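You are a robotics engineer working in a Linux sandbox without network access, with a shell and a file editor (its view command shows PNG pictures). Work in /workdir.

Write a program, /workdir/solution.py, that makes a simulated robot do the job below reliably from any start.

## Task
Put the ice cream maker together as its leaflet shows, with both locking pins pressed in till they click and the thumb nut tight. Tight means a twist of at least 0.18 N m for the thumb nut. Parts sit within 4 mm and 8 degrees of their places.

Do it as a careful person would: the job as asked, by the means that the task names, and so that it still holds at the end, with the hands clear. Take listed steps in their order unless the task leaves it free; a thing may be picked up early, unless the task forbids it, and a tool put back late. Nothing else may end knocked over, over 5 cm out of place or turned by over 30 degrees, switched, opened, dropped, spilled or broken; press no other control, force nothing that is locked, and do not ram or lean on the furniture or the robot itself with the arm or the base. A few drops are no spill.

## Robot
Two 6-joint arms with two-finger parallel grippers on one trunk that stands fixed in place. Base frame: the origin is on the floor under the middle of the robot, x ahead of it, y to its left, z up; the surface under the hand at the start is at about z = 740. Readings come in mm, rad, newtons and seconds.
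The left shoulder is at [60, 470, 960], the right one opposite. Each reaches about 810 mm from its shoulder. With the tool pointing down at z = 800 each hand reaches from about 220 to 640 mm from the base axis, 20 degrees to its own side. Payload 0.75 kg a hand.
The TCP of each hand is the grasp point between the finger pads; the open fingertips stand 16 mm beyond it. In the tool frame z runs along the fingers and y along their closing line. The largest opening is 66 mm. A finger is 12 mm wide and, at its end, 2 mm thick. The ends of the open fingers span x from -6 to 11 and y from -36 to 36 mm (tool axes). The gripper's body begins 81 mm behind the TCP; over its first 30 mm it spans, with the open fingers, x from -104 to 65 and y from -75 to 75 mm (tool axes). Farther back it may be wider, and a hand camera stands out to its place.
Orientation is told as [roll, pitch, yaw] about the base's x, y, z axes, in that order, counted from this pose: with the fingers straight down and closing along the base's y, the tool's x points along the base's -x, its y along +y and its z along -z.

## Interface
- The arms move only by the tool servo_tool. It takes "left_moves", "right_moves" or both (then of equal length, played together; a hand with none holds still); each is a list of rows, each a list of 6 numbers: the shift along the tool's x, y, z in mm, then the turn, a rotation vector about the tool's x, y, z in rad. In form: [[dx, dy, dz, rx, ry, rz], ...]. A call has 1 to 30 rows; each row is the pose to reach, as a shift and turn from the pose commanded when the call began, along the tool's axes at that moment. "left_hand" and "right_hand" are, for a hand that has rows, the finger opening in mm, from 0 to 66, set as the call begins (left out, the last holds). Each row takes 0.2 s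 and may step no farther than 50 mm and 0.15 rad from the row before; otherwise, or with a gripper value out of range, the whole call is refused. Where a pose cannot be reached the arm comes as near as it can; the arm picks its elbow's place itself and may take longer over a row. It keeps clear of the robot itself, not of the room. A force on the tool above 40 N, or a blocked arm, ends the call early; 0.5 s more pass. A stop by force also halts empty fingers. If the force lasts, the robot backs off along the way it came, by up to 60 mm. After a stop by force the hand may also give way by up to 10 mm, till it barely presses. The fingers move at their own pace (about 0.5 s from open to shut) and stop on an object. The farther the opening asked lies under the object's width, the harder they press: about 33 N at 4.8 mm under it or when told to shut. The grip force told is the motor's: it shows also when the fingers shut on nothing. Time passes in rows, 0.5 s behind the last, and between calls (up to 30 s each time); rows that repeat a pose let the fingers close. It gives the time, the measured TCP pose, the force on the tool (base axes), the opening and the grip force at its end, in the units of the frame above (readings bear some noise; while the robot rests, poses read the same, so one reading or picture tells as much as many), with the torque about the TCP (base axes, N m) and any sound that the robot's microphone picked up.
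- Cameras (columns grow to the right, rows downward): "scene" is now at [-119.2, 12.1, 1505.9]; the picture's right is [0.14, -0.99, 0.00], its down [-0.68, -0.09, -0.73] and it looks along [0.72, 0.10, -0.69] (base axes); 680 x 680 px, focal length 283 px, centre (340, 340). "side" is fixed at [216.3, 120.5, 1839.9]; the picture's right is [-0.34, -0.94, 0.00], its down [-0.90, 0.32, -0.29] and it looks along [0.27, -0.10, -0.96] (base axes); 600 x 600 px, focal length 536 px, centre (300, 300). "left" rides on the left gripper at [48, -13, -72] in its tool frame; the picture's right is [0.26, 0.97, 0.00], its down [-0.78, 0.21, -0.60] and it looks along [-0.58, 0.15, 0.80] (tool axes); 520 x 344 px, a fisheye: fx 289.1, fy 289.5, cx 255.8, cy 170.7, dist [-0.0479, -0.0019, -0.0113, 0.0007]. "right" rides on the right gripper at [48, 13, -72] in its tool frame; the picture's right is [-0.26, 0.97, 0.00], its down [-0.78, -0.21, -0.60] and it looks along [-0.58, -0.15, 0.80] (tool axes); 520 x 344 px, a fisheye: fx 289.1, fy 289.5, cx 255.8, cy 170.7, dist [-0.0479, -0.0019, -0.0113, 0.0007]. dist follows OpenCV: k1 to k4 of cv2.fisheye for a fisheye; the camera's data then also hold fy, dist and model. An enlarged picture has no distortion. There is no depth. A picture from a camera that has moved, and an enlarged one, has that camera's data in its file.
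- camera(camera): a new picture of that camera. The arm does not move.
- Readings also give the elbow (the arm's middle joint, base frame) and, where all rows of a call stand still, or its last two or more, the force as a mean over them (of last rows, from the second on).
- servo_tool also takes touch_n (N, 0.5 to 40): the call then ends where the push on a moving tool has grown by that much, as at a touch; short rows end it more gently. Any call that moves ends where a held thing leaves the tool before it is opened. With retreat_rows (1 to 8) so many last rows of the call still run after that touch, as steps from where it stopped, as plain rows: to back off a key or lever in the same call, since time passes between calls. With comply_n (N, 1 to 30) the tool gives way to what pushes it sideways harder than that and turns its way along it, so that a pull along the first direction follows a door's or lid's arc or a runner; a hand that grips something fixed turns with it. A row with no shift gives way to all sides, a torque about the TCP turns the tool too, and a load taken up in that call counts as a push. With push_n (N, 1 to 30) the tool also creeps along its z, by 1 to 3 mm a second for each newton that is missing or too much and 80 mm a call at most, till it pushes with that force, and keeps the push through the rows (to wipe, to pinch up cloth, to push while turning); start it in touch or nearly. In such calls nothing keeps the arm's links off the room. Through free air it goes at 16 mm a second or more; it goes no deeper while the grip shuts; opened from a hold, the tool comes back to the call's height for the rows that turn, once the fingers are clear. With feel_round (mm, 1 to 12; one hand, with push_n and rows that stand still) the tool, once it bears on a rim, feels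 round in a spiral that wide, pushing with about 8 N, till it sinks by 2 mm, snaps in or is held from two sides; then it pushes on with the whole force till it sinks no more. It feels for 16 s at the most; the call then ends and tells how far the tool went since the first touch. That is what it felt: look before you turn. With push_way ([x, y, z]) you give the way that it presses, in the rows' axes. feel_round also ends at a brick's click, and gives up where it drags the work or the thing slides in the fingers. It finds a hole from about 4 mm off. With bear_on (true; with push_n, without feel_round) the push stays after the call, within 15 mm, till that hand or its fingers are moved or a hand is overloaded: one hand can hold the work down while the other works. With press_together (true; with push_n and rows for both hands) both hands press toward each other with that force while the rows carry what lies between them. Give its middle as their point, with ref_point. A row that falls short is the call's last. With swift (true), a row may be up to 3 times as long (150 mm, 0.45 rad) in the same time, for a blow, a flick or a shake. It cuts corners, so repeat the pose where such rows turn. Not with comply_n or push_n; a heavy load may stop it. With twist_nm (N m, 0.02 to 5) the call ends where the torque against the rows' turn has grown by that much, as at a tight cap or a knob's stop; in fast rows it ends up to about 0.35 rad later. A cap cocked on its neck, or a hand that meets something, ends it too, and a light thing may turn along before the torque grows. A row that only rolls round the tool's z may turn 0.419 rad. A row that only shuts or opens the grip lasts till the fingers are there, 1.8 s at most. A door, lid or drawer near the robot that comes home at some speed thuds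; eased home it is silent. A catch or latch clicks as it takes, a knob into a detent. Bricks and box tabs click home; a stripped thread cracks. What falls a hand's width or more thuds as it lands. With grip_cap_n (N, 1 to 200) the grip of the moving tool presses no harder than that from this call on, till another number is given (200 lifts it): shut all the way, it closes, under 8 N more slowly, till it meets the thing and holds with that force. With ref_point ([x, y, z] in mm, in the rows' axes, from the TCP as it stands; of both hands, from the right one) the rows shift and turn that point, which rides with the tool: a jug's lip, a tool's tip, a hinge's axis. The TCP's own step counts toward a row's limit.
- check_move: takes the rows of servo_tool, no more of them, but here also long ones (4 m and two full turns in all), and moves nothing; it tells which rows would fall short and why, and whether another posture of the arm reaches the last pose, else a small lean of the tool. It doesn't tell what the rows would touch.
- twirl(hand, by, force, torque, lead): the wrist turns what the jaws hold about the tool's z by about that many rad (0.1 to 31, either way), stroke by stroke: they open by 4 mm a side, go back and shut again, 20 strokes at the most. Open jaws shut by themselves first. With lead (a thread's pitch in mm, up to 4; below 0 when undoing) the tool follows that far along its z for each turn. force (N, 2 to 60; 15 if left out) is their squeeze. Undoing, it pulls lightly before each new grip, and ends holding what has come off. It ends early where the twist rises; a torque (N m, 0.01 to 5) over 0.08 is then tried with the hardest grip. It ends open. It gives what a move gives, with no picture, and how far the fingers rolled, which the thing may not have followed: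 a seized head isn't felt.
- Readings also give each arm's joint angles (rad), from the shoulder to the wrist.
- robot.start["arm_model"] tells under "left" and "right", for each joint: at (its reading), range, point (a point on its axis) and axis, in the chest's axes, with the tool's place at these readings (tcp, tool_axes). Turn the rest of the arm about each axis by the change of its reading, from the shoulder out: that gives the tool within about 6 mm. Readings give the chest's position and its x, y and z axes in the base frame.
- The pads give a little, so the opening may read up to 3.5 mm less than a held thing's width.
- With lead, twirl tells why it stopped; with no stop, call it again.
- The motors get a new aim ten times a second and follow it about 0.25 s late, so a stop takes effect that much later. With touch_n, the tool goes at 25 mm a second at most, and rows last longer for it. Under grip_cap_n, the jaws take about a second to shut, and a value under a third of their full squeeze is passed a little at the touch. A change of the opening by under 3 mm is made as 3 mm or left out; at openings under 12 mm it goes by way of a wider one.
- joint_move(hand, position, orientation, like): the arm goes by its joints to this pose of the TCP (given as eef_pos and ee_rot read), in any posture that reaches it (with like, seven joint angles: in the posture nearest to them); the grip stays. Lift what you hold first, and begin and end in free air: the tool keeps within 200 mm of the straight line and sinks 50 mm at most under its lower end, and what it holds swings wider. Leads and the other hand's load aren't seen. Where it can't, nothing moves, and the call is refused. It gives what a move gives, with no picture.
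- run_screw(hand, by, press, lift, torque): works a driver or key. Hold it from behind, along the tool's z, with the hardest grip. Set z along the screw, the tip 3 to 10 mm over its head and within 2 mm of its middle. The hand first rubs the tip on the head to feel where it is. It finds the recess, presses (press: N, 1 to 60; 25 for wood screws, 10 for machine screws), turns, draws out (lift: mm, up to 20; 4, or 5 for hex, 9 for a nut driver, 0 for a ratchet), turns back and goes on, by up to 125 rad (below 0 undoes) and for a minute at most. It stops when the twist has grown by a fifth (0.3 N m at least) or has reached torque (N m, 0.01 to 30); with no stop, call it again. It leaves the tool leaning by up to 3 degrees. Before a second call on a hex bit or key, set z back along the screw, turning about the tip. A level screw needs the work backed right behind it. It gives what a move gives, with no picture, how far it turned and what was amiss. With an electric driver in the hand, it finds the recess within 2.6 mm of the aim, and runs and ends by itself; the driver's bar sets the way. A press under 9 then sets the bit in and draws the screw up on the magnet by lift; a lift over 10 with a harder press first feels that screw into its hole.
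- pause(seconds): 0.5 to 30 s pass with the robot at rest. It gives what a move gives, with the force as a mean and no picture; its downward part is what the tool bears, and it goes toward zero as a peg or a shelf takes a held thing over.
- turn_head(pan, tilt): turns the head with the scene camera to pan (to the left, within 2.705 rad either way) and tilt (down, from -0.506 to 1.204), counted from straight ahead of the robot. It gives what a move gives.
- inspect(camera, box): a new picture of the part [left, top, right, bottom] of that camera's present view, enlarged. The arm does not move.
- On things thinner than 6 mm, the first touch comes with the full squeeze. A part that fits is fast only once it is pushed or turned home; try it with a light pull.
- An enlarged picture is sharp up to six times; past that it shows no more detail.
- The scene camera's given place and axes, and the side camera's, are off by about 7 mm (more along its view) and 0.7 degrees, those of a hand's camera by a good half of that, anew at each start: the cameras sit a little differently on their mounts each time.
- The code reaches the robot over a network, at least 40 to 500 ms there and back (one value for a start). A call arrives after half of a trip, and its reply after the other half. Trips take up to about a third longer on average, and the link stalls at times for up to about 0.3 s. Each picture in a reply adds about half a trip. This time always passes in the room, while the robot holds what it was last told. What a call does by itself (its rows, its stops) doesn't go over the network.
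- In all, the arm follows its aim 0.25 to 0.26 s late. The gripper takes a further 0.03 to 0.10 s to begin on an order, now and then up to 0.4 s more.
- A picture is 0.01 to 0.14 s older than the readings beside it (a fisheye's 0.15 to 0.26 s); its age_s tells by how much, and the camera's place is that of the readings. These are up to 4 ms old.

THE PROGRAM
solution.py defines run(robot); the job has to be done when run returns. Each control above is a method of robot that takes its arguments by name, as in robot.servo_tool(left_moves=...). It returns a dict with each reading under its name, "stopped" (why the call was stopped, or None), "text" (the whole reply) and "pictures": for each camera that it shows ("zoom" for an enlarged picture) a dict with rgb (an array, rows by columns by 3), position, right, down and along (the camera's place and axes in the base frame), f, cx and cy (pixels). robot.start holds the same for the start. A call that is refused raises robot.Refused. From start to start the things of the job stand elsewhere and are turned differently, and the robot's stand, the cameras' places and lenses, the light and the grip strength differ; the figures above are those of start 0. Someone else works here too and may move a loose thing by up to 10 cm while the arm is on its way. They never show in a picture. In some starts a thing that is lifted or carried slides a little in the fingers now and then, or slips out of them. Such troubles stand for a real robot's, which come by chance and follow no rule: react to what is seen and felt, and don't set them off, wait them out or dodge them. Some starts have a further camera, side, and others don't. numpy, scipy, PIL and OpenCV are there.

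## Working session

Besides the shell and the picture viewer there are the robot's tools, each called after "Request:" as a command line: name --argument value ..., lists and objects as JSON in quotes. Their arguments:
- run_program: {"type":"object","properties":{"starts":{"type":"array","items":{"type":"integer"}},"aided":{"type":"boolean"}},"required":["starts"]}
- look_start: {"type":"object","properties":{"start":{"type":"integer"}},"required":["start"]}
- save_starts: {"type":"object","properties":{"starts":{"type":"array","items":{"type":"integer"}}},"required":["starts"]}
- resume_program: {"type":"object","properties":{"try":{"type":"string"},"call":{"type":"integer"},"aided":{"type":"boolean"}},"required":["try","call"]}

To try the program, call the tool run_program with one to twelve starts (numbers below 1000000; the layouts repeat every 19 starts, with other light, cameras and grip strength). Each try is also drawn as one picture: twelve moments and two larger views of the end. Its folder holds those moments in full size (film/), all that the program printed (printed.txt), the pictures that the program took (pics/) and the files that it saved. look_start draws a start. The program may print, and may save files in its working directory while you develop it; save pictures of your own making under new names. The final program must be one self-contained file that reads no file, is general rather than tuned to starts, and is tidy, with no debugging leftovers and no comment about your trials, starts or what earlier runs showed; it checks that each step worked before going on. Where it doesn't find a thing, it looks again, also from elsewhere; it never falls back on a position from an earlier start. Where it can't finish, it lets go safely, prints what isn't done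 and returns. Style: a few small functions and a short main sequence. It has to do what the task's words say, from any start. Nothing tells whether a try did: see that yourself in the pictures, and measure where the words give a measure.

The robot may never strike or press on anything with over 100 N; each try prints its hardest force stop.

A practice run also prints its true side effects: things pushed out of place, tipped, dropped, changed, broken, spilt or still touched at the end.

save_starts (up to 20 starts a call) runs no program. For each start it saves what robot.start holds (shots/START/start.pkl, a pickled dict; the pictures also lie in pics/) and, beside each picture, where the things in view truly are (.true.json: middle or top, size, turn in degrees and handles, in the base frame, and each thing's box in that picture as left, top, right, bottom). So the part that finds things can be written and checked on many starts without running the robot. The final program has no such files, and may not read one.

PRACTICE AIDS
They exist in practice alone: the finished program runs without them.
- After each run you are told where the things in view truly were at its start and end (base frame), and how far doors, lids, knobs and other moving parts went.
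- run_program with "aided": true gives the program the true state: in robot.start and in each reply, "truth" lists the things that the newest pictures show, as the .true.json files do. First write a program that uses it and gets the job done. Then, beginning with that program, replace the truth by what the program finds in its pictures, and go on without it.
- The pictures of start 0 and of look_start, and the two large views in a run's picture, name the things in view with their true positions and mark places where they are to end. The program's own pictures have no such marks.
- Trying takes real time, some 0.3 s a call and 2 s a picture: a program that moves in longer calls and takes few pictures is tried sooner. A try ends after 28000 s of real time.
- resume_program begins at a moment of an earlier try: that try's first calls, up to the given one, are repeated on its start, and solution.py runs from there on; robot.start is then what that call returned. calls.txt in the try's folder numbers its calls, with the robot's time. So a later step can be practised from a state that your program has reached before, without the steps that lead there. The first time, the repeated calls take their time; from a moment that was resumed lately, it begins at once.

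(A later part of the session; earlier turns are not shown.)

```bash
cd /workdir; wc -l src/*.py; cat src/a_geometry.py src/b_shapes.py
```

```text
   99 src/a_geometry.py
  206 src/b_shapes.py
  167 src/c_pictures.py
   86 src/d_belief.py
  230 src/e_arm.py
  332 src/f_bench.py
  266 src/g_steps.py
  476 src/h_job.py
 1862 total
"""Puts the ice cream maker together.

Parts are found by fitting their shapes to the edges in enlarged pictures. One Kalman filter holds
the poses of all parts and the errors of the arms and cameras. Lengths are in mm, angles in rad,
poses are 4 x 4 matrices, and a small change of pose is a shift followed by a rotation vector.
"""
import contextlib
import itertools

import cv2
import numpy as np
from numpy.linalg import inv, norm
from scipy.spatial.transform import Rotation

X, Y, Z = range(3)
DEG = np.pi / 180
EYE = np.eye(4)
TABLE = 740
rng = np.random.default_rng(1)


class Trouble(Exception):
    """A step did not work."""


# ---------------------------------------------------------------- geometry

def exp(change):
    change = np.asarray(change, float)
    pose = np.tile(EYE, change.shape[:-1] + (1, 1))
    turns = Rotation.from_rotvec(change[..., 3:].reshape(-1, 3))
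    pose[..., :3, :3] = turns.as_matrix().reshape(change.shape[:-1] + (3, 3))
    pose[..., :3, 3] = change[..., :3]
    return pose


def log(pose):
    return np.r_[pose[:3, 3], Rotation.from_matrix(pose[:3, :3]).as_rotvec()]


def shift(x=0, y=0, z=0):
    pose = EYE.copy()
    pose[:3, 3] = x, y, z
    return pose


def turn(axis, angle):
    pose = np.tile(EYE, np.shape(angle) + (1, 1))
    i, j = (axis + 1) % 3, (axis + 2) % 3
    pose[..., i, i] = pose[..., j, j] = np.cos(angle)
    pose[..., j, i], pose[..., i, j] = np.sin(angle), -np.sin(angle)
    return pose


def along(pose, vectors):
    return vectors @ np.swapaxes(pose[..., :3, :3], -1, -2)


def at(pose, points):
    points = np.asarray(points, float)
    return along(pose, points) + (pose[..., None, :3, 3] if points.ndim > 1 else pose[..., :3, 3])


def unit(vectors):
    return vectors / (norm(vectors, axis=-1, keepdims=True) + 1e-12)


def adjoint(pose):
    """Takes a small change from a pose's own axes to those it is given in."""
    R = pose[:3, :3]
    return np.block([[R, np.cross(pose[:3, 3], R.T).T], [0 * R, R]])


def spread(mm, degrees):
    return np.r_[np.broadcast_to(mm, 3), np.broadcast_to(degrees, 3) * DEG]


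def draw(cover, count):
    """Random small changes of pose with this covariance."""
    return rng.multivariate_normal(np.zeros(6), cover, count, method="eigh", check_valid="ignore")


def circle(count):
    return np.arange(count) * 2 * np.pi / count


def around(point, radius):
    return np.asarray(point) + radius * np.r_[np.eye(3), -np.eye(3)]


def heading_of(pose):
    return np.arctan2(pose[Y, X], pose[X, X])


def apart(pose, other):
    """The distance between poses, seen from above."""
    return norm((pose - other)[..., :2, 3], axis=-1)


# ---------------------------------------------------------------- shapes

EDGE_STEP = 0.7
CUBE = np.array(list(itertools.product((0, 1), repeat=3)))


def edge(points, tangents, face_a, face_b, radius=0):
    """Rows of point, tangent, the normals of the two faces that meet there, and rounding radius."""
    columns = np.broadcast_arrays(points, tangents, face_a, face_b)
    return np.c_[np.hstack(columns), np.full(len(points), radius)]


def straight_edge(start, end, *faces):
    count = int(norm(end - start) / EDGE_STEP) + 1
    return edge(np.linspace(start, end, count + 2)[1:-1], unit(end - start), *faces)


def ring(radius, z, count, centre=(0, 0)):
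    angles = circle(count)
    return np.c_[radius * np.cos(angles), radius * np.sin(angles), np.full(count, z)] + [*centre, 0]


class Solid:
    """The space behind some planes, and within an upright cylinder if given, less a hole."""

    def __init__(self, planes, skin, edges, disc=None, rounding=0):
        self.planes, self.skin, self.edges = np.array(planes, float), skin, edges
        self.disc, self.rounding, self.hole = disc, rounding, None

    def distance(self, points):
        gap = (points @ self.planes[:, :3].T - self.planes[:, 3]).max(-1)
        if self.disc:
            gap = np.maximum(gap, norm(points[..., :2] - self.disc[:2], axis=-1) - self.disc[2])
        return np.maximum(gap, -self.hole.distance(points)) if self.hole else gap

    def span(self, eye, rays, grow):
        rate = rays @ self.planes[:, :3].T + 1e-12
        cut = (self.planes[:, 3] + grow - self.planes[:, :3] @ eye) / rate
        enter, leave = np.where(rate < 0, cut, 0).max(1), np.where(rate > 0, cut, 1).min(1)
        if self.disc:
            off, length = eye[:2] - self.disc[:2], (rays[:, :2] ** 2).sum(1) + 1e-12
            middle = -rays[:, :2] @ off / length
            half = np.sqrt(np.maximum(middle ** 2 - (off @ off - (self.disc[2] + grow) ** 2) / length, 0))
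            enter, leave = np.maximum(enter, middle - half), np.minimum(leave, middle + half)
        return np.maximum(enter, 0), np.minimum(leave, 1)

    def hides(self, eye, points):
        enter, leave = self.span(eye, points - eye, -0.2 - 0.42 * self.rounding)
        if not self.hole:
            return enter < leave
        hole_enter, hole_leave = self.hole.span(eye, points - eye, 0.2)
        return (enter < leave) & ((hole_enter > enter) | (hole_leave < leave))


def hexahedron(corners, lines="btv", rounding=0, grain=10):
    """A solid from 8 corners in CUBE's order; lines picks its bottom, top and vertical edges."""
    corners, planes, edges = np.array(corners, float), {}, []
    for axis, side in itertools.product(range(3), (0, 1)):
        face = corners[CUBE[:, axis] == side]
        normal = unit(np.cross(face[3] - face[0], face[2] - face[1]))
        normal *= np.sign(normal @ (face.mean(0) - corners.mean(0)))
        planes[axis, side] = np.r_[normal, (face @ normal).max() + rounding]
    for (i, a), (j, b) in itertools.combinations(planes, 2):
        if i != j and ("bt"[b] if j == Z else "v") in lines:
            ends = corners[(CUBE[:, i] == a) & (CUBE[:, j] == b)]
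            edges.append(straight_edge(*ends, planes[i, a][:3], planes[j, b][:3], rounding))
    steps = [np.linspace(0, 1, 2 + int(norm(corners[k] - corners[0]) / grain)) for k in (4, 2, 1)]
    lattice = np.array([p for p in itertools.product(*steps) if min(p) == 0 or max(p) == 1])
    skin = np.where(CUBE, lattice[:, None], 1 - lattice[:, None]).prod(2) @ corners
    skin += rounding * np.sign(skin - corners.mean(0)) * ((lattice == 0) | (lattice == 1))
    return Solid(list(planes.values()), skin, edges, rounding=rounding)


def block(low, high, pose=EYE, lines="btv", rounding=0, grain=10):
    corners = np.where(CUBE, np.subtract(high, rounding), np.add(low, rounding))
    return hexahedron(at(pose, corners), lines, rounding, grain)


def tube(radius, bottom, top, centre=(0, 0), lines="btv"):
    """An upright cylinder; "s" in lines is a smooth top edge, which shows only as an outline."""
    edges, up = [], np.eye(3)[Z]
    out = ring(1, 0, int(2 * np.pi * radius / EDGE_STEP))
    for key, z, face, rounding in (("b", bottom, -up, 0), ("t", top, up, 0), ("s", top, up, 0.01)):
        if key in lines:
            edges.append(edge(radius * out + [*centre, z], np.cross(up, out), out, face, rounding))
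    for side in ring(1, 0, 4) if "v" in lines else ():
        edges.append(straight_edge(np.r_[centre, bottom], np.r_[centre, top], side, np.cross(up, side), radius))
    levels = np.linspace(bottom, top, 2 + int((top - bottom) / 15))
    skin = np.vstack([ring(radius, z, 8 + int(radius / 2), centre) for z in levels])
    return Solid([[0, 0, -1, -bottom], [0, 0, 1, top]], skin, edges, (*centre, radius))


def hollow(solid, hole):
    """Cuts an upright hole through a solid."""
    solid.hole, solid.edges = hole, solid.edges + hole.edges
    hole.planes[abs(hole.planes[:, Z]) > 0.9, 3] += 1000
    return solid


def pipe(radius, bore, bottom, top, centre=(0, 0), lines="btv"):
    return hollow(tube(radius, bottom, top, centre, lines), tube(bore, bottom, top, centre, "t"))


def well(x, y, wall, bottom, top, pose=EYE, lines="t"):
    return hollow(block([-x - wall, -y - wall, bottom], [x + wall, y + wall, top], pose, lines),
                  block([-x, -y, bottom], [x, y, top], pose, "t"))


def fluted(solid, *rims):
    """Gives a solid rims with 16 lobes; each is a radius, a height and the slopes of the faces that meet there."""
    for radius, z, *slopes in rims:
        corners = ring(radius, 0, 32) * np.resize([1, 0.94], (32, 1)) + [0, 0, z]
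        for start, end in zip(corners, np.roll(corners, -1, 0)):
            out = unit(np.cross(end - start, [0, 0, 1]))
            faces = (out * np.cos(slope * DEG) + [0, 0, np.sin(slope * DEG)] for slope in slopes)
            solid.edges.append(straight_edge(start, end, *faces))
    return solid


class Shape:
    """Some solids, and for each of their colours some spots within them that show it."""

    def __init__(self, solids, **spots):
        self.solids, self.spots = solids, spots
        self.skin = np.vstack([solid.skin for solid in solids])
        self.edges = np.vstack([np.zeros((0, 13))] + [rows for solid in solids for rows in solid.edges])
        self.rank = np.arange(len(self.edges)) * 0.618034 % 1
        self.low, self.high = self.skin.min(0), self.skin.max(0)
        self.middle, self.radius = (self.low + self.high) / 2, norm(self.high - self.low) / 2

    def distance(self, points):
        return np.min([solid.distance(points) for solid in self.solids], 0)

    def hides(self, eye, points):
        hidden = np.zeros(len(points), bool)
        near = norm(np.cross(unit(points - eye), self.middle - eye), axis=1) < self.radius
        if near.any():
            hidden[near] = np.any([solid.hides(eye, points[near]) for solid in self.solids], 0)
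        return hidden


FLOOR, SEAT, HOLE_X, TRAY_FLOOR = 14, 148.3, 100, 6
ENDS = turn(Z, circle(2))
POCKETS = turn(Z, circle(4) + np.pi / 4) @ shift(56) @ turn(Z, np.pi / 2)

TUB = Shape(
    [pipe(88.6, 81.8, 0, 125.5, lines="t"), pipe(40.4, 38.8, FLOOR, 43.5, lines="t"),
     hollow(tube(89.2, 96, 106.5, lines="bt"), tube(85, 0, 1, lines=""))]
    + [well(24.2, 11.3, 3.1, FLOOR, 85.2, pocket) for pocket in POCKETS]
    + [hollow(block([86.9, -23.1, 102], [112.5, 23.1, SEAT], end), tube(4.6, 0, SEAT, at(end, [HOLE_X, 0, 0])[:2], "t"))
       for end in ENDS]
    + [hexahedron(at(end, [[(86.9, 112.5)[i], side * (inner[k], 23.1)[j], levels[k]] for i, j, k in CUBE]), lines)
       for end in ENDS for side in (-1, 1)
       for inner, levels, lines in (((18.2, 18.2), (SEAT, 153), "v"), ((18.2, 21), (153, 156), "tv"))],
    red=[[x, y, 140] for x in (-100, 100) for y in (-13, 13)])
PACK = Shape([block([-23, -10, 0], [23, 10, 125], rounding=4.8)],
             blue=[[x, 0, z] for x in (-17, 17) for z in (10, 45, 80, 115)])
CAN = Shape([pipe(36, 33.65, 0, 114.6)], grey=ring(22, 114, 6))
DASHER = Shape(
    [tube(5.95, 0, 149.4, lines="tv"), block([-3.9, -3.9, 149.4], [3.9, 3.9, 159.4], lines="tv"),
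     tube(2.6, 159.4, 171, lines="tv"), block([-1.9, -24, 41], [1.9, 24, 55])]
    + [block([x, -1.9, 14], [x + 9, 1.9, 84.5], lines="v") for x in (-32, 23)]
    + [block([-32, -1.9, z], [32, 1.9, z + height], turn(Z, yaw))
       for z, height in ((0, 14), (84.5, 12)) for yaw in (0, np.pi / 2)],
    steel=[*ring(25, 91, 4), [-27, 0, 60], [27, 0, 60], [0, 0, 120], [0, 0, 160]])
LID = Shape([pipe(38.2, 7, 5.5, 8.6, lines="bt"), pipe(15, 7, 8.6, 22), pipe(33, 7, 0, 5.5, lines="")],
            grey=ring(28, 8, 6))
BAR = Shape(
    [hollow(block([a, -17.4, 0], [b, 17.4, 11.7], lines=""), tube(radius, 0, 11.7, (x, 0), "t"))
     for a, b, x, radius in ((-111.8, -30, -HOLE_X, 4.8), (-30, 30, 0, 6.3), (30, 111.8, HOLE_X, 4.8))]
    + [hollow(block([-111.8, -17.4, 0], [111.8, 17.4, 11.7]), block([-110, -16, 0], [110, 16, 1], lines="")),
       pipe(16.9, 6.3, 11.7, 18)],
    red=[[x, y, 8] for x in (-85, -45, 45, 85) for y in (-10, 10)])
PIN = Shape([tube(4.25, 0, 26.05, lines="bv"), tube(10.5, 26.05, 39.05, lines="bsv"), tube(8.07, 39.05, 42, lines="t")],
            black=ring(5, 34, 4), steel=[[0, 0, 8], [0, 0, 18]])
CRANK = Shape(
    [hollow(block([-10.4, -9.7, 0], [68.3, 9.7, 11.6]), block([-4.3, -4.3, 0], [4.3, 4.3, 11.6], lines="t")),
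     tube(11.2, 16, 52, (57.4, 0), "v"), tube(8, 52, 58, (57.4, 0), "t")],
    red=[[x, 0, 8] for x in (10, 22, 34)])
NUT = Shape([fluted(pipe(13, 3.33, 4.9, 17, lines=""), (14, 4.9, -90, 0), (14, 16, 0, 45), (13, 17, 45, 90)),
             pipe(8, 3.33, 0, 4.9, lines="")], brass=ring(8, 15, 5))
TRAY = [well(126, 126, 4, 0, 11), block([-126, -126, 0], [126, 126, TRAY_FLOOR], lines="", grain=130)]
RACKS = np.array([shift(84.5, y, TRAY_FLOOR) for y in (-90, -30, 30, 90)])
PACK_TRAY = Shape(
    TRAY + [well(24.2, 11.2, 3, 0, 24.8, rack, "tv") for rack in RACKS]
    + [pipe(9.8, 4.5, 6, 29.7, (-5.5, y), "tv") for y in (0, 70)]
    + [block([-115.5, y - 3.8, 6], [-55.5, y + 3.8, 15.6], lines="t") for y in (-70, 70)])
CAN_TRAY = Shape(TRAY + [pipe(38.5, 33.2, 6, 25, (65.3, -59.7), "tv")])


def taper(levels, side, lines, grain):
    """A stretch of finger between two cross-sections, each z, x from, x to, y from, y to."""
    corners = [[levels[k][1 + i], side * levels[k][3 + j], levels[k][0]] for i, j, k in CUBE]
    return hexahedron(corners, lines, grain=grain)


TIP, KNUCKLE, ROOT = (16, -0.7, 9.1, 0, 2), (-30, -17.9, 18.4, 4.85, 22), (-56, -28, 31, 7.6, 29)
FINGERS = [Shape([taper((KNUCKLE, TIP), side, "tv", 6), taper((ROOT, KNUCKLE), side, "", 14),
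                  taper(((-75, -21, 21, 0, 29), ROOT), side, "", 20)]) for side in (-1, 1)]
PALM = Shape([block([-35, -75, -100], [20, 75, -75], lines="", grain=14),
              block([-104, -25, -135], [-35, 25, -88], lines="", grain=16),
              block([20, -35, -100], [65, 35, -78], lines="", grain=16),
              block([38, -24, -82], [60, 24, -64], lines="", grain=24), tube(42, -235, -100, lines="")])
FOREARM = Shape([block([-35, -35, -300], [35, 35, 0], lines="", grain=36)])
```

```bash
cd /workdir; cat src/g_steps.py
```

```text
# ---------------------------------------------------------------- taking hold

STAND_OFF = 50
FINGERTIPS = np.vstack([finger.skin[finger.skin[:, Z] > 3] + [0, side / 100, 0] for side, finger in zip((-1, 1), FINGERS)])
ROUND, SQUARE = turn(Z, circle(24)), turn(Z, circle(4))


class Grasp:
    """A way to hold a part: the hand's pose on it, its width there, the play for the open fingers, a cost."""

    def __init__(self, pose, width, play, cost):
        self.pose, self.width, self.opening, self.cost = pose, width, min(66, width + 2 * play), cost


def grasps(point, width, yaws, pitches=range(-56, 57, 8), plays=(8, 4), cost=0, pad=PAD):
    """The grasps at a point, turned about the part's axis and leaning about the closing line."""
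    return [Grasp(turn(Z, yaw) @ shift(*point) @ turn(Y, pitch * DEG) @ turn(Z, flip) @ DOWN @ inv(pad),
                  width, play, cost + 2 * (pitch / max(pitches)) ** 2 + 2 / play)
            for yaw in yaws for pitch in pitches for flip in circle(2) for play in plays]


GRASPS = {
    TUB: grasps([HOLE_X, 0, 143], 47.5, circle(2), plays=[9]),
    CAN: grasps([0, 34.8, 100], 2.4, circle(24), plays=[8]),
    PACK: grasps([0, 0, 114], 20, [0]) + grasps([0, 0, 112], 46, [np.pi / 2], cost=0.5),
    DASHER: grasps([0, 0, 132], 11.6, circle(24) / 2, plays=[9]),
    LID: grasps([0, 0, 17.5], 29.5, circle(12) / 2, plays=[8]),
    BAR: grasps([0, 0, 8.5], 34.8, [0])
    + grasps([0, 0, 15], 33.8, circle(12)[2:5], range(-24, 25, 8), cost=4, pad=shift(4, 0, 13.5)),
    PIN: grasps([0, 0, 33.5], 20.4, circle(24) / 2, range(-90, 91, 10), (5, 2.5), -0.5, shift(3.5, 0, 11)),
    CRANK: grasps([8, 0, 8.5], 19.4, [0]),
    NUT: grasps([0, 0, 11], 26.4, circle(24) / 2, range(-48, 49, 8), (7, 3.5), pad=shift(1.5, 0, 10)),
}
BY_FACES = shift(11, 0, 34) @ turn(X, np.pi / 2) @ turn(Y, -np.pi / 2) @ ENDS @ inv(PAD)
RACK_PICKS = [Grasp(turn(Z, lean * DEG) @ pose, 15.5, 3.2, lean ** 2 / 50) for lean in range(-10, 11, 5) for pose in BY_FACES]
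PIN_PICKS = [Grasp(each @ pose, 15.5, 1.5, 6) for each in ROUND for pose in BY_FACES]
for height in (7, 13, 19):
    PIN_PICKS += grasps([0, 0, height], 8, circle(24) / 2, (-100, -80, 80, 100), [5], 0, shift(4, 0, 12.5))
PRESSES = [Grasp(each @ shift(z=42) @ turn(Y, pitch * DEG) @ DOWN @ shift(-TIP[2 if pitch < 0 else 1], 0, -TIP[0]),
                 0, 0, (pitch / 15) ** 2) for each in ROUND for pitch in (-25, -15, 15, 25)]
FORKS = [Grasp(shift(57.4, 0, 32) @ turn(Z, yaw * DEG) @ turn(Y, 80 * DEG) @ each @ DOWN @ inv(PAD), 22.4, 8, (yaw / 40) ** 2)
         for yaw in range(-40, 41, 10) for each in ENDS]


def fingertips(openings):
    return FINGERTIPS + np.sign(FINGERTIPS) * [0, 0.5, 0] * openings[..., None, None]


def tightness(room):
    """A cost for little room."""
    return 2 * np.exp(-np.maximum(room, 0) / 2) + 5 * np.maximum(-room, 0)


def reach_costs(bench, arm, hands, rise):
    """What it costs the arm to bring the hand to these poses along its axis, and up or down by rise.
    Poses like those at which a step has failed cost more."""
    poses = hands, hands @ shift(z=-STAND_OFF), shift(z=rise) @ hands
    costs = np.max([strain(arm.solve(each) - arm.errors[:6]) for each in poses], 0)
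    return costs + sum(4 * (norm(at(hands - missed, [0, 0, -40]), axis=-1) < 12) for missed in bench.missed)


def room_cost(bench, hand, opening, rise, skip):
    poses = np.array([hand, hand @ shift(z=-12), hand @ shift(z=-30), shift(z=rise) @ hand])
    return tightness(bench.clearance(poses, *gripper_points(opening), skip).min())


class Plan:
    """The cheapest grasp of a part and goal pose for it, and their cost.
    A grasp costs more if the hand's camera then looks along the part, since that hides how it leans."""

    def __init__(self, bench, arm, part, goals, rise, options=None):
        options = options or GRASPS[part.shape]
        poses = np.array([grasp.pose for grasp in options])
        takes, puts = part.pose @ poses, goals[:, None] @ poses
        costs = reach_costs(bench, arm, takes, min(rise, 40)) + [grasp.cost for grasp in options]
        costs += (26 if part.shape is PIN else 8) * np.maximum(0, -(poses @ arm.mount)[:, Z, Z] - 0.82)
        costs = costs + reach_costs(bench, arm, puts, rise) + 0.05 * abs(arm.solve(puts) - arm.solve(takes))[..., 5]
        opened, shut = fingertips(np.array([[grasp.opening, grasp.width] for grasp in options]).T)
        tips = tightness(np.minimum(bench.clearance(takes, opened, 0), bench.clearance(takes, shut, 0, part)))
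        costs, checked, self.cost, self.arm, self.part = costs + tips, set(), np.inf, arm, part
        for _ in range(1200):
            goal, k = np.unravel_index(costs.argmin(), costs.shape)
            if costs[goal, k] > 0.9 * self.cost:
                break
            if k not in checked:
                checked.add(k)
                costs[:, k] += max(0, room_cost(bench, takes[k], options[k].opening, min(rise, 40), None) - tips[k])
            if costs[goal, k] < self.cost:
                cost = costs[goal, k] + room_cost(bench, puts[goal, k], options[k].width + 8, rise, part)
                if cost < self.cost:
                    self.cost, self.grasp, self.goal = cost, options[k], goals[goal]
                costs[goal, k] = np.inf

    def hand_at(self, distance):
        return self.part.pose @ self.grasp.pose @ shift(z=-distance)


def cheapest(plans):
    plan = min(plans, key=lambda plan: plan.cost)
    if plan.cost > 40:
        raise Trouble(f"the {plan.part.name} is out of reach")
    return plan


def sight(bench, plan, radius):
    """Makes sure that the hand's camera shows the part about where it is thought to be."""
    part = plan.part
    points = np.r_[at(part.pose, part.shape.skin), around(at(part.pose, part.shape.middle), radius)]
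    landmarks = [thing for thing in bench.loose(*ON_TABLE) if thing is not part and apart(thing.pose, part.pose) < 180]
    if bench.watch([plan.arm.camera], landmarks + [part], points, 0.25)[-1] < GOOD_FIT:
        if part.shape not in ON_TABLE and part.parent is None:
            bench.forget(part)
        raise Trouble(f"the {part.name} is not where it was")


def stand_off(bench, plan):
    """Brings the open hand before a part and looks at it. Tells whether it was close to where it was expected."""
    bench.make_way(plan.arm)
    hand = plan.hand_at(STAND_OFF)
    bench.travel(plan.arm, hand, plan.grasp.opening)
    expected = at(plan.part.pose, plan.part.shape.skin)
    sight(bench, plan, 45)
    return norm(at(plan.part.pose, plan.part.shape.skin) - expected, axis=1).max() < 5


def close_in(bench, plan):
    """Brings the open fingers round the part."""
    arm = plan.arm
    arm.go(plan.hand_at(22))
    sight(bench, plan, 30)
    bench.missed.append(plan.hand_at(0))
    arm.home_in(plan.hand_at(0))


def clasp(plan):
    """Closes the hand on the part."""
    arm, part = plan.arm, plan.part
    arm.grip(0)
    if arm.opening < 1 or abs(arm.opening - plan.grasp.width) > 2.5:
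        raise Trouble(f"the {part.name} is not well in the hand")
    part.attach(arm.hand)
    part.loosen(spread(1.5, 3), arm.hand.pose @ PAD)
    arm.load, arm.unloaded_lags = part, arm.lags.copy()


def take(bench, plan):
    close_in(bench, plan)
    clasp(plan)
    bench.missed.pop()


def withdraw(arm):
    """Opens the hand a little and draws it back."""
    arm.go(arm.hand.pose, opening=min(66, arm.opening + 10), learn=0)
    arm.go(arm.hand.pose @ shift(z=-STAND_OFF))


def let_go(arm, parent):
    """What the hand held now rests on the parent."""
    part, arm.load, arm.lags = arm.load, None, arm.unloaded_lags
    part.attach(parent)
    withdraw(arm)


# ---------------------------------------------------------------- fitting in

class Insertion:
    """Brings a part straight down to its seat, a pose on a base."""

    def __init__(self, bench, arm, part, base, goal):
        self.bench, self.arm, self.part, self.farther = bench, arm, part, 0
        self.head_for(base, goal)

    def head_for(self, base, goal):
        self.base, self.seat = base, inv(base.pose) @ goal

    @property
    def target(self):
        """The seat, or a pose somewhat farther from the hand's camera."""
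        away = (inv(self.base.pose) @ (self.part.pose - self.arm.camera.pose))[:2, 3]
        return shift(*self.farther * unit(away)) @ self.seat

    def hand_at(self, height, aside=(0, 0)):
        return self.base.pose @ shift(*aside, height) @ self.target @ inv(self.part.local)

    @property
    def offset(self):
        """Where the part is from the target, in the base's axes."""
        return (inv(self.base.pose) @ self.part.pose - self.target)[:3, 3]

    @property
    def height(self):
        return self.offset[Z]

    def look(self, doubt=0.1):
        parts = list(dict.fromkeys([self.bench.tub, self.base, self.part]))
        points = np.r_[at(self.part.pose, self.part.shape.skin), around(self.part.pose[:3, 3], 55)]
        fits = self.bench.watch([self.arm.camera, self.bench.scene], parts, points, doubt)
        if fits[0] < GOOD_FIT:
            raise Trouble("the tub is not where it was")
        if fits[-1] < GOOD_FIT:
            if self.part is not self.arm.load:
                self.bench.forget(self.part)
            raise Trouble(f"the {self.part.name} is not where it should be")

    def hover(self, height):
        self.bench.travel(self.arm, self.hand_at(height))
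        self.look(0.3)
        if self.height < height - 12:
            self.arm.go(shift(z=height - self.height) @ self.arm.hand.pose)
        if min(leeway(self.arm.joints_for(self.hand_at(each))).min() for each in (0, height)) < -0.06:
            raise Trouble(f"the {self.part.name} has turned too far in the fingers")

    def aim(self, height, play):
        for _ in range(5):
            if norm(self.offset[:2]) < play and abs(self.height - height) < 2.5:
                break
            self.arm.go(self.hand_at(height), 8)

    def sink(self, end, push=5.5):
        """Goes down in short steps, unless the part bears on something. Tells whether it got to this height."""
        height = self.height
        while end < self.height < height + push:
            height -= 3
            self.arm.go(self.hand_at(height), learn=0)
        return self.height <= end

    def rub(self, end, swing):
        """Slides the part to and fro on the rim that it bears on. Tells whether it has sunk to this height."""
        middle = np.zeros(2)
        for way in 2.4 * np.arange(8) + swing:
            if self.height > end:
                middle = np.clip(middle - 0.5 * self.offset[:2], -3, 3)
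                self.arm.go(self.hand_at(self.height - 5, middle + swing * np.array([np.cos(way), np.sin(way)])), learn=0)
        return self.height <= end

    def enter(self, gate, play, depth=4):
        """Gets the part past a height at which it meets a rim. If it bears there, it feels round ever wider
        and tries farther from the camera and nearer to it, since that way its place is least sure."""
        start = self.farther
        for attempt, (farther, swing) in enumerate(((0, 1.2), (0, 2.2), (1.6, 2.2), (-1.6, 2.6), (3, 3), (0, 3.6))):
            self.farther = start + farther
            if attempt or self.height > gate + 8:
                self.arm.go(self.hand_at(gate + 6), 8)
                self.look()
            self.aim(gate + 4, play)
            if self.sink(gate - depth) or self.rub(gate - depth, swing):
                return
        self.bench.missed.append(self.hand_at(0))
        raise Trouble(f"the {self.part.name} does not go in")

    def settle(self, proud=0):
        """Lowers the part till it rests, lets go, and makes sure that it sits on its seat or this much over it."""
        if self.height > 8:
            self.arm.go(self.hand_at(5), 5, learn=0)
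        self.sink(-4, 4)
        let_go(self.arm, self.base)
        self.farther = 0
        for _ in range(2):
            self.look(0.4)
            if norm(self.offset[:2]) < 4.5 + proud / 4 and self.height < 3.5 + proud and self.part.pose[Z, Z] > np.cos(12 * DEG):
                return
        self.part.attach(None)
        raise Trouble(f"the {self.part.name} does not sit in its place")
```

```bash
cd /workdir; cat src/h_job.py
```

```text
# ---------------------------------------------------------------- fetching

STOCK = {PACK_TRAY: [BAR, PACK, PACK, PACK, PACK, NUT, PIN, PIN], CAN_TRAY: [CAN, LID, CRANK, DASHER]}
AWKWARD = 7


def region(y_from, y_to):
    return [[x, y, z] for x, z in ((210, TABLE), (680, TABLE), (680, TABLE + 150)) for y in (y_from, y_to)]


def search(bench, shape, places):
    """Looks for a thing round each of these places in turn, from several sides."""
    for place in places:
        arm = bench.nearest_arm(shift(*place))
        bench.make_way(None)
        views = [bench.look(bench.scene, around(place, 190))]
        for heading in (-1.2, 0.8, -0.2):
            views.append(bench.survey(arm, place, heading * arm.side, 330))
            part = len(views) > 2 and bench.find(shape, views)
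            if part:
                return part
    raise Trouble(f"no {NAMES[shape]} is to be seen")


def likely_places(bench, shape):
    """Where a part was seen last, its tray, and all round that."""
    tray, = bench.loose(*[tray for tray in STOCK if shape in STOCK[tray]])
    places = [tray.pose[:3, 3] + [x, y, 0] for x, y in ((0, 0), (-150, 0), (120, 0), (0, 170), (0, -170))]
    return [bench.last_seen[shape]] + places if shape in bench.last_seen else places


def spare_places(bench, arm, part):
    """Poses with room round them in which to put a part down on a tray; a pin's head points to the shoulder."""
    tray = min(bench.loose(*STOCK), key=lambda tray: apart(tray.pose, arm.shoulder))
    spots = tray.pose @ np.array([shift(x, y, TRAY_FLOOR) for x in range(-90, 91, 15) for y in range(-90, 91, 15)])
    rooms = bench.clearance(spots, np.vstack([ring(radius, 12, 20) for radius in (12, 26, 40)]), 0, part)
    spot = spots[np.argmin(tightness(rooms / 2) + abs(apart(spots, arm.shoulder) - 400) / 300)]
    poses = turn(Z, circle(8))
    if part.shape is PIN:
        headings = np.arctan2(*(arm.shoulder - spot)[[Y, X], 3]) + np.array([[-0.9], [0], [0.9]])
        poses = (turn(Z, headings) @ turn(Y, np.pi / 2) @ ROUND[::2]).reshape(-1, 4, 4)
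    poses = poses @ shift(*-part.shape.middle)
    poses = shift(*spot[:3, 3] - [0, 0, at(poses[0], part.shape.skin)[:, Z].min()]) @ poses
    rooms = bench.clearance(shift(z=6) @ poses, part.shape.skin, 0, part)
    return poses[rooms > rooms.max() - 3]


def put_aside(bench, arm, goal):
    job = Insertion(bench, arm, arm.load, bench.tub, goal)
    bench.travel(arm, job.hand_at(45))
    arm.go(job.hand_at(20))
    job.sink(-4, 4)
    let_go(arm, None)
    bench.lay(job.part, goal)


def lift(bench, arm):
    """Raises what the hand holds clear of what stands round it."""
    lowest = at(arm.load.pose, arm.load.shape.skin)[:, Z].min()
    over_tub = apart(arm.load.pose, bench.tub.pose) < 115
    arm.go(shift(z=max(10, TABLE + (205 if over_tub else 55) - lowest)) @ arm.hand.pose, learn=0.8)


def bed_of(bench, pin):
    """If a pin lies in a rack, its pose there with its point down in the far corner; else None."""
    beds = bench.loose(PACK_TRAY)[0].pose @ RACKS[:, None] @ ENDS @ shift(23.3, 0, 3.9) @ turn(Y, -77 * DEG)
    for bed in beds.reshape(-1, 4, 4):
        if norm(at(bed - pin.pose, [0, 0, 34])) < 15 and bed[:3, Z] @ pin.pose[:3, Z] > 0.7:
            return bed


def fish_out(bench, arm, pin):
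    """Takes a pin from a rack by the faces of its head, after a fingertip has raked it off the rack's end."""
    tray, bed = bench.loose(PACK_TRAY)[0], bed_of(bench, pin)
    bench.forget(pin)
    pin.put(bed, None, np.zeros(6))
    plan = cheapest([Plan(bench, arm, pin, spare_places(bench, arm, pin), 40, RACK_PICKS)])
    bench.make_way(arm)
    bench.travel(arm, shift(z=50) @ plan.hand_at(0), plan.grasp.opening)
    pin.put(arm.hand.pose @ inv(plan.grasp.pose), arm.hand, np.zeros(6))
    job = Insertion(bench, arm, pin, tray, bed)
    for rake in (6, 0):
        arm.go(job.hand_at(20), learn=rake / 15)
        if bench.watch([arm.camera], [tray], around(at(tray.pose @ job.seat, PIN.middle), 45))[0] < GOOD_FIT:
            raise Trouble("the tray is not where it was")
        job.aim(10, 0.7)
        job.sink(-4, 4)
        arm.go(shift(*-rake * bed[:3, Z]) @ job.hand_at(job.height - 2), 3, learn=0)
    clasp(plan)
    bench.parts.append(pin)
    return plan


def detour(bench, direct, goals, rise):
    """A plan to lay a part elsewhere, and what the harder of that and of taking it from there would cost."""
    arm, part, here = direct.arm, direct.part, direct.part.local
    options = GRASPS[part.shape] + PIN_PICKS * (part.shape is PIN)
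    aside = Plan(bench, arm, part, spare_places(bench, arm, part), 40, options)
    part.local = aside.goal
    later = Plan(bench, arm, part, goals, rise)
    part.local = here
    return aside, max(aside.cost, min(later.cost, 2 * AWKWARD))


def fetch(bench, shape, goals, rise):
    """Takes up a part of this shape, first laying it better if need be. Gives the arm and the goal that suits the hold."""
    for attempt in range(6):
        parts = bench.loose(shape) or [search(bench, shape, likely_places(bench, shape))]
        direct = min((Plan(bench, bench.nearest_arm(part.pose), part, goals, rise) for part in parts), key=lambda plan: plan.cost)
        plan, arm, part = direct, direct.arm, direct.part
        if shape is PIN and bed_of(bench, part) is not None:
            plan = fish_out(bench, arm, part)
        else:
            if direct.cost > AWKWARD:
                aside, cost = detour(bench, direct, goals, rise)
                plan = aside if cost + 1 + attempt < direct.cost else direct
            if not stand_off(bench, cheapest([plan])) and attempt < 2:
                continue
            take(bench, plan)
        lift(bench, arm)
        if plan is direct:
            return arm, plan.goal
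        put_aside(bench, arm, plan.goal)
    raise Trouble(f"the {NAMES[shape]} could not be taken")


# ---------------------------------------------------------------- the job

ELBOW_ROOM = 60
CAN_FLOOR = FLOOR + 4
PIN_DEPTH = 15
NUT_SEAT = 161
NUT_LEAD = 1
SWING = 2.6
SNUG, TIGHT = 0.1, 0.24
TIGHT_STROKES = 4
MOST_TROUBLES = 12


def look_over(bench, tray, shapes):
    """Finds parts of these shapes afresh, looking on and round a tray from several sides."""
    arm, middle = bench.nearest_arm(tray.pose), tray.pose[:3, 3]
    bench.parts = [part for part in bench.parts if part not in bench.loose(*shapes)]
    bench.make_way(arm)
    views = [bench.survey(arm, middle + [ahead, 0, 20], heading * arm.side, 370)
             for heading, ahead in ((-1.4, -60), (1.0, 0), (0.4, 150), (-0.4, 100))]
    bench.park(arm)
    views.append(bench.look(bench.scene, region(middle[Y] - 200, middle[Y] + 200)))
    bench.track(views[-1], tray)
    for shape in shapes:
        bench.find(shape, views)
    bench.square_up(tray, views)


def take_stock(bench):
    """Finds the tub, the trays and the parts, and on the way learns the errors of arms and cameras."""
    bench.parts.clear()
    for arm in bench.arms:
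        arm.reset()
    view = bench.look(bench.scene, region(-180, 200))
    tub = bench.find(TUB, [view]) or search(bench, TUB, [np.array([450, y, TABLE]) for y in (60, -60, 250, -250)])
    for arm, (shape, contents) in zip(bench.arms, STOCK.items()):
        beside = tub.pose[Y, 3] + arm.side * np.array([90, 280, 480])
        view = bench.look(bench.scene, region(*beside[::2]))
        over_tub = bench.survey(arm, at(tub.pose, [0, 0, 70]), -0.8 * arm.side, 300)
        for finger in arm.fingers:
            bench.track(over_tub, finger)
        tray = bench.find(shape, [view]) or search(bench, shape, [np.array([450, y, TABLE]) for y in beside[1:]])
        look_over(bench, tray, contents)


def draw_near(bench):
    """Slides the tub by a bracket to where both hands reach over it and it crowds no small part."""
    tub = bench.tub
    ends = np.array([shift(x, y) for x in range(300, 400, 15) for y in range(-90, 91, 15)])
    ends = np.r_[[tub.pose], ends @ shift(*-tub.pose[:2, 3]) @ tub.pose]
    skin = TUB.skin[(TUB.skin[:, Z] > 5) & (norm(TUB.skin[:, :2], axis=1) > 85)]
    costs = np.max([apart(ends, arm.shoulder) for arm in bench.arms], 0) / 20
    for part in bench.loose(PIN, NUT, LID, CRANK):
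        gaps = norm((at(ends, skin) - at(part.pose, part.shape.middle))[..., :2], axis=-1).min(1)
        costs += np.maximum(0, ELBOW_ROOM - gaps) / 8 * (apart(part.pose, tub.pose) > 80)
    if costs[0] < costs.min() + 1.5:
        return
    costs[1:] += [1 + tightness(bench.clearance(line(tub.pose, end, 15)[1:] @ shift(z=5), skin, 0, tub).min(initial=25) / 3)
                  for end in ends[1:]]
    if costs.argmin():
        plan = cheapest(Plan(bench, arm, tub, ends[[costs.argmin()]], 0) for arm in bench.arms)
        stand_off(bench, plan)
        take(bench, plan)
        plan.arm.go(plan.goal @ inv(tub.local), 8, learn=0)
        let_go(plan.arm, None)
        bench.lay(tub, tub.pose)
        if bench.watch([plan.arm.camera, bench.scene], [tub], at(tub.pose, TUB.skin))[0] < GOOD_FIT:
            raise Trouble("the tub has not come along")


def start_insertion(bench, shape, base, seats, height):
    arm, goal = fetch(bench, shape, base.pose @ seats.reshape(-1, 4, 4), height)
    job = Insertion(bench, arm, arm.load, base, goal)
    job.hover(height)
    return job


def vacant(bench, shape, base, seats):
    """Those seats on a base that no part of this shape has taken."""
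    return np.array([seat for seat in seats if all(apart(part.pose, base.pose @ seat) > 40 for part in bench.fitted(shape))])


def fit_can(bench):
    job = start_insertion(bench, CAN, bench.tub, shift(z=FLOOR) @ ROUND, 135)
    job.enter(71, 2.5)
    job.enter(29.5, 1)
    job.settle()


def fit_pack(bench):
    """Puts an ice pack into the vacant pocket that is farthest from the left arm."""
    pockets = vacant(bench, PACK, bench.tub, shift(z=FLOOR) @ POCKETS)
    pocket = pockets[apart(bench.tub.pose @ pockets, bench.arms[0].shoulder).argmax()]
    job = start_insertion(bench, PACK, bench.tub, pocket @ ENDS, 135)
    job.enter(71, 1.2, 8)
    job.settle()


def fit_dasher(bench):
    job = start_insertion(bench, DASHER, bench.tub, shift(z=CAN_FLOOR) @ ENDS, 135)
    job.enter(111, 0.8)
    job.enter(26.5, 1)
    job.settle()


def over_shaft(bench, shape, seats, plays):
    """Threads a part over the dasher's shaft; from then on it aims for its seat on the tub."""
    tub, dasher = bench.tub, bench.fitted(DASHER)[0]
    arm, goal = fetch(bench, shape, tub.pose @ seats, 210 - seats[0, Z, 3])
    seat = inv(tub.pose) @ goal
    level = seat[Z, 3] - CAN_FLOOR
    job = Insertion(bench, arm, arm.load, dasher, shift(*at(dasher.pose, [0, 0, level]) - goal[:3, 3]) @ goal)
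    job.hover(190 - level)
    for gate, play in zip((171, 159.4, 149.4), plays):
        job.enter(gate - level, play)
    job.head_for(tub, tub.pose @ seat)
    return job


def fit_lid(bench):
    job = over_shaft(bench, LID, shift(z=FLOOR + 109) @ ROUND, (2, 1, 0.8))
    job.enter(5.5, 0.7, 3.5)
    job.settle()


def fit_bar(bench):
    job = over_shaft(bench, BAR, shift(z=SEAT) @ ENDS, (2, 0.8, 0.6))
    job.enter(7.7, 0.8)
    job.settle()


def home_of(bench, pin):
    """A pin's pose when it is pressed into the bracket that it is nearest to."""
    local = inv(bench.tub.pose) @ pin.pose
    return bench.tub.pose @ shift(np.sign(local[X, 3]) * HOLE_X, 0, SEAT - PIN_DEPTH) @ turn(Z, heading_of(local))


def set_pin(bench):
    """Puts a pin through a hole of the bar, and with that draws the bar's hole over the bracket's."""
    bar, = bench.fitted(BAR)
    holes = vacant(bench, PIN, bar, ENDS @ shift(HOLE_X, 0, -PIN_DEPTH))
    job = start_insertion(bench, PIN, bar, holes[:, None] @ ROUND, 50)
    for arm in bench.arms:
        arm.clicked = False
    job.enter(PIN_DEPTH + 11.7, 0.8)
    job.head_for(bench.tub, home_of(bench, job.part))
    job.enter(PIN_DEPTH, 0.8, 2.2)
    job.settle(proud=10.2)


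def press_home(bench, pin):
    """Presses a pin in with the edge of the shut fingertips, till it clicks or is seen to be down."""
    plan = cheapest(Plan(bench, arm, pin, home_of(bench, pin)[None], 0, PRESSES) for arm in bench.arms)
    arm, top = plan.arm, np.array([0, 0, PIN.high[Z]])
    job = Insertion(bench, arm, pin, bench.tub, plan.goal)
    bench.make_way(arm)
    for _ in range(3):
        bench.travel(arm, shift(z=35) @ bench.tub.pose @ job.seat @ plan.grasp.pose, 0)
        job.look()
        if job.height < 2:
            return
        home = bench.tub.pose @ job.seat
        for height, learn in ((8, 0.4), (8, 0.4), (3, 0), (3, 0), (-1, 0)):
            arm.go(shift(*at(pin.pose, top) - at(home, top - [0, 0, height])) @ home @ plan.grasp.pose, 6, learn=learn)
        arm.press(home @ plan.grasp.pose, at(inv(plan.grasp.pose), top))
        arm.go(shift(z=25) @ home @ plan.grasp.pose, learn=0)
        if arm.clicked:
            return pin.put(home, bench.tub, spread(0.5, 1))
    pin.attach(None)
    raise Trouble("a locking pin does not click")


def fit_pin(bench):
    if not bench.fitted(PIN):
        look_over(bench, *bench.loose(PACK_TRAY), [NUT, PIN, PIN])
    if len(bench.fitted(PIN)) == len(bench.locked):
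        set_pin(bench)
    pin, = [pin for pin in bench.fitted(PIN) if pin not in bench.locked]
    if not any(arm.clicked for arm in bench.arms):
        press_home(bench, pin)
    bench.locked.append(pin)


def fit_crank(bench):
    """Sets the crank on the shaft's square, along the bar and with its handle towards the right arm."""
    dasher = bench.fitted(DASHER)[0]
    seats = [seat for seat in shift(z=149.4) @ SQUARE if abs((dasher.local @ seat)[X, X]) > 0.7]
    job = start_insertion(bench, CRANK, dasher, min(seats, key=lambda seat: (dasher.pose @ seat)[:2, X] @ [0.64, 0.77]), 45)
    job.enter(21.6, 1.2)
    job.enter(10, 0.5)
    job.settle()


def find_crank(bench):
    """Looks whether the crank has been turned, and with it the dasher."""
    crank, = bench.fitted(CRANK)
    dasher, turns = crank.parent, turn(Z, circle(90))
    bench.make_way(None)
    view = bench.look(bench.scene, around(crank.pose[:3, 3], 100))
    bench.track(view, bench.tub, bench.slip(bench.tub))
    evidence = Evidence(view, CRANK, [])
    best = turns[evidence.of_edges(dasher.pose @ turns @ crank.local, 4).argmax()]
    if evidence.of_fit(dasher.pose @ best @ crank.local) > max(0, evidence.of_fit(crank.pose) + 0.25):
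        dasher.local = dasher.local @ best
        dasher.loosen(spread(0, [0, 0, 3]))
    return crank


def hold_crank(bench):
    """Sets the fingers of one hand loosely round the crank's handle, so that it cannot turn. Gives that arm."""
    crank = find_crank(bench)
    fork = cheapest(Plan(bench, arm, crank, crank.pose[None], 0, FORKS) for arm in bench.arms)
    stand_off(bench, fork)
    close_in(bench, fork)
    fork.arm.grip(fork.grasp.width + 2)
    bench.missed.pop()
    return fork.arm


def over_nut(job, height=0):
    """The hand's pose at the start of a stroke, with the nut towards the middle of the pads."""
    arm, nut = job.arm, job.part
    joints = np.r_[arm.joints_for(job.base.pose @ shift(*nut.local[:3, 3]) @ shift(z=22 + height) @ DOWN)[:5], -SWING]
    return arm.chain(joints + arm.error(joints))[-1] @ arm.hand.local @ shift(-1)


def stroke(job, friction):
    """Turns the nut at once as far as it surely runs free, then step by step till it is tight or the fingers slide.
    Bearing down on it keeps the dasher from turning within the crank's play. Gives the last twist."""
    arm, nut = job.arm, job.part
    arm.grip(0)
    if abs(arm.opening - 26) > 3:
        raise Trouble("the thumb nut is not between the fingers")
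    place, free = arm.joints[:5], (job.height - 2.5) * 2 * np.pi / NUT_LEAD
    if free > 0.5:
        arm.roll(min(free - SWING, SWING))
    if free < 2 * SWING:
        arm.bear(np.r_[place, arm.joints[5]], 22)
    lowest, twist = arm.hand.pose[Z, 3] - 2, 0
    while arm.command[5] < SWING - 0.2 and twist < TIGHT and arm.opening > 24.6 and arm.hand.pose[Z, 3] > lowest:
        twist = arm.roll(min(arm.command[5] + (0.45 if twist < SNUG else 0.25), SWING)) - friction
    arm.bear(np.r_[place, arm.joints[5]], 0)
    arm.grip(35)
    nut.local = shift(z=-(arm.joints[5] + SWING) * NUT_LEAD / (2 * np.pi)) @ nut.local
    return twist


def watch_nut(job):
    """Looks at the nut after it has been turned; tells whether it shows."""
    job.part.loosen(spread(0.4, [0, 0, 8]))
    points = around(job.part.pose[:3, 3], 55)
    return job.bench.watch([job.arm.camera], [job.bench.tub, job.part], points)[-1] > GOOD_FIT


def tighten(bench, nut):
    """Screws the nut down till several strokes have ended at more than the twist that is asked for."""
    nut.loosen(spread(0.5, [0, 0, 8]))
    holder = hold_crank(bench)
    arm, = set(bench.arms) - {holder}
    job = Insertion(bench, arm, nut, nut.parent, nut.parent.pose @ shift(z=NUT_SEAT))
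    bench.travel(arm, over_nut(job, 45), 35)
    job.look()
    friction = np.mean([arm.roll(angle - SWING) for angle in (0.4, 0.8, 1.2, 1.6)])
    arm.roll(-SWING)
    for height in (22, 10):
        arm.go(over_nut(job, height), 8, learn=0.7)
    for _ in range(18):
        if bench.tight_strokes < TIGHT_STROKES:
            arm.roll(-SWING)
            watch_nut(job)
            arm.home_in(over_nut(job))
            bench.tight_strokes += stroke(job, friction) > TIGHT
    arm.go(arm.hand.pose @ shift(z=-STAND_OFF))
    withdraw(holder)
    if watch_nut(job) and job.height > 2:
        bench.tight_strokes = 0
    if bench.tight_strokes < TIGHT_STROKES:
        raise Trouble("the thumb nut is not tight")
    bench.locked.append(nut)


def fit_nut(bench):
    if bench.fitted(NUT):
        return tighten(bench, *bench.fitted(NUT))
    job = start_insertion(bench, NUT, *bench.fitted(DASHER), shift(z=NUT_SEAT) @ ROUND, 60)
    job.enter(10, 0.5, 3.5)
    job.settle(proud=5)
    bench.tight_strokes = 0


def free_hand(bench, arm, may_carry):
    """Puts down what the hand still holds, on a tray or else where it is, and takes the hand out of the way."""
    arm.lags = LAGS.copy()
    if may_carry and arm.load and arm.load is not bench.tub and arm.grip(0) and arm.opening > 1:
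        lift(bench, arm)
        hold = Grasp(inv(arm.load.local), arm.opening, 5, 0)
        plan = Plan(bench, arm, arm.load, spare_places(bench, arm, arm.load), 40, [hold])
        put_aside(bench, arm, plan.goal)
    elif arm.load:
        part = arm.load
        bench.lay(part, part.pose) if part is bench.tub else bench.forget(part)
        let_go(arm, None)
    elif bench.clearance(arm.hand.pose[None], *gripper_points(arm.opening))[0] < 15:
        withdraw(arm)
    bench.park(arm)
    arm.reset()


def recover(bench):
    """Frees both hands, and finds the tub and the trays anew if they were moved."""
    for arm in bench.upper_arm_first():
        for attempt in range(5):
            with contextlib.suppress(Trouble):
                free_hand(bench, arm, attempt < 3)
                break
    for thing in bench.loose(*ON_TABLE):
        bench.relocate(thing)


LEAFLET = [(CAN, 1, fit_can), (PACK, 4, fit_pack), (DASHER, 1, fit_dasher), (LID, 1, fit_lid), (BAR, 1, fit_bar),
           (PIN, 2, fit_pin), (CRANK, 1, fit_crank), (NUT, 1, fit_nut)]


def undone(bench):
    """The leaflet's steps that are still to do, by the name of their part."""
    def done(shape):
        return sum(part in bench.locked or shape not in (PIN, NUT) for part in bench.fitted(shape))
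    return {NAMES[shape]: step for shape, count, step in LEAFLET if done(shape) < count}


def assemble(bench):
    if len(bench.loose(*ON_TABLE)) < len(ON_TABLE):
        take_stock(bench)
    while undone(bench):
        draw_near(bench)
        step, *_ = undone(bench).values()
        step(bench)
    bench.make_way(None)


def run(robot):
    bench = Bench(robot)
    for _ in range(MOST_TROUBLES):
        try:
            return assemble(bench)
        except Trouble as trouble:
            print("Trying again:", trouble)
            recover(bench)
    if undone(bench):
        print("Not fitted:", ", ".join(undone(bench)))
```

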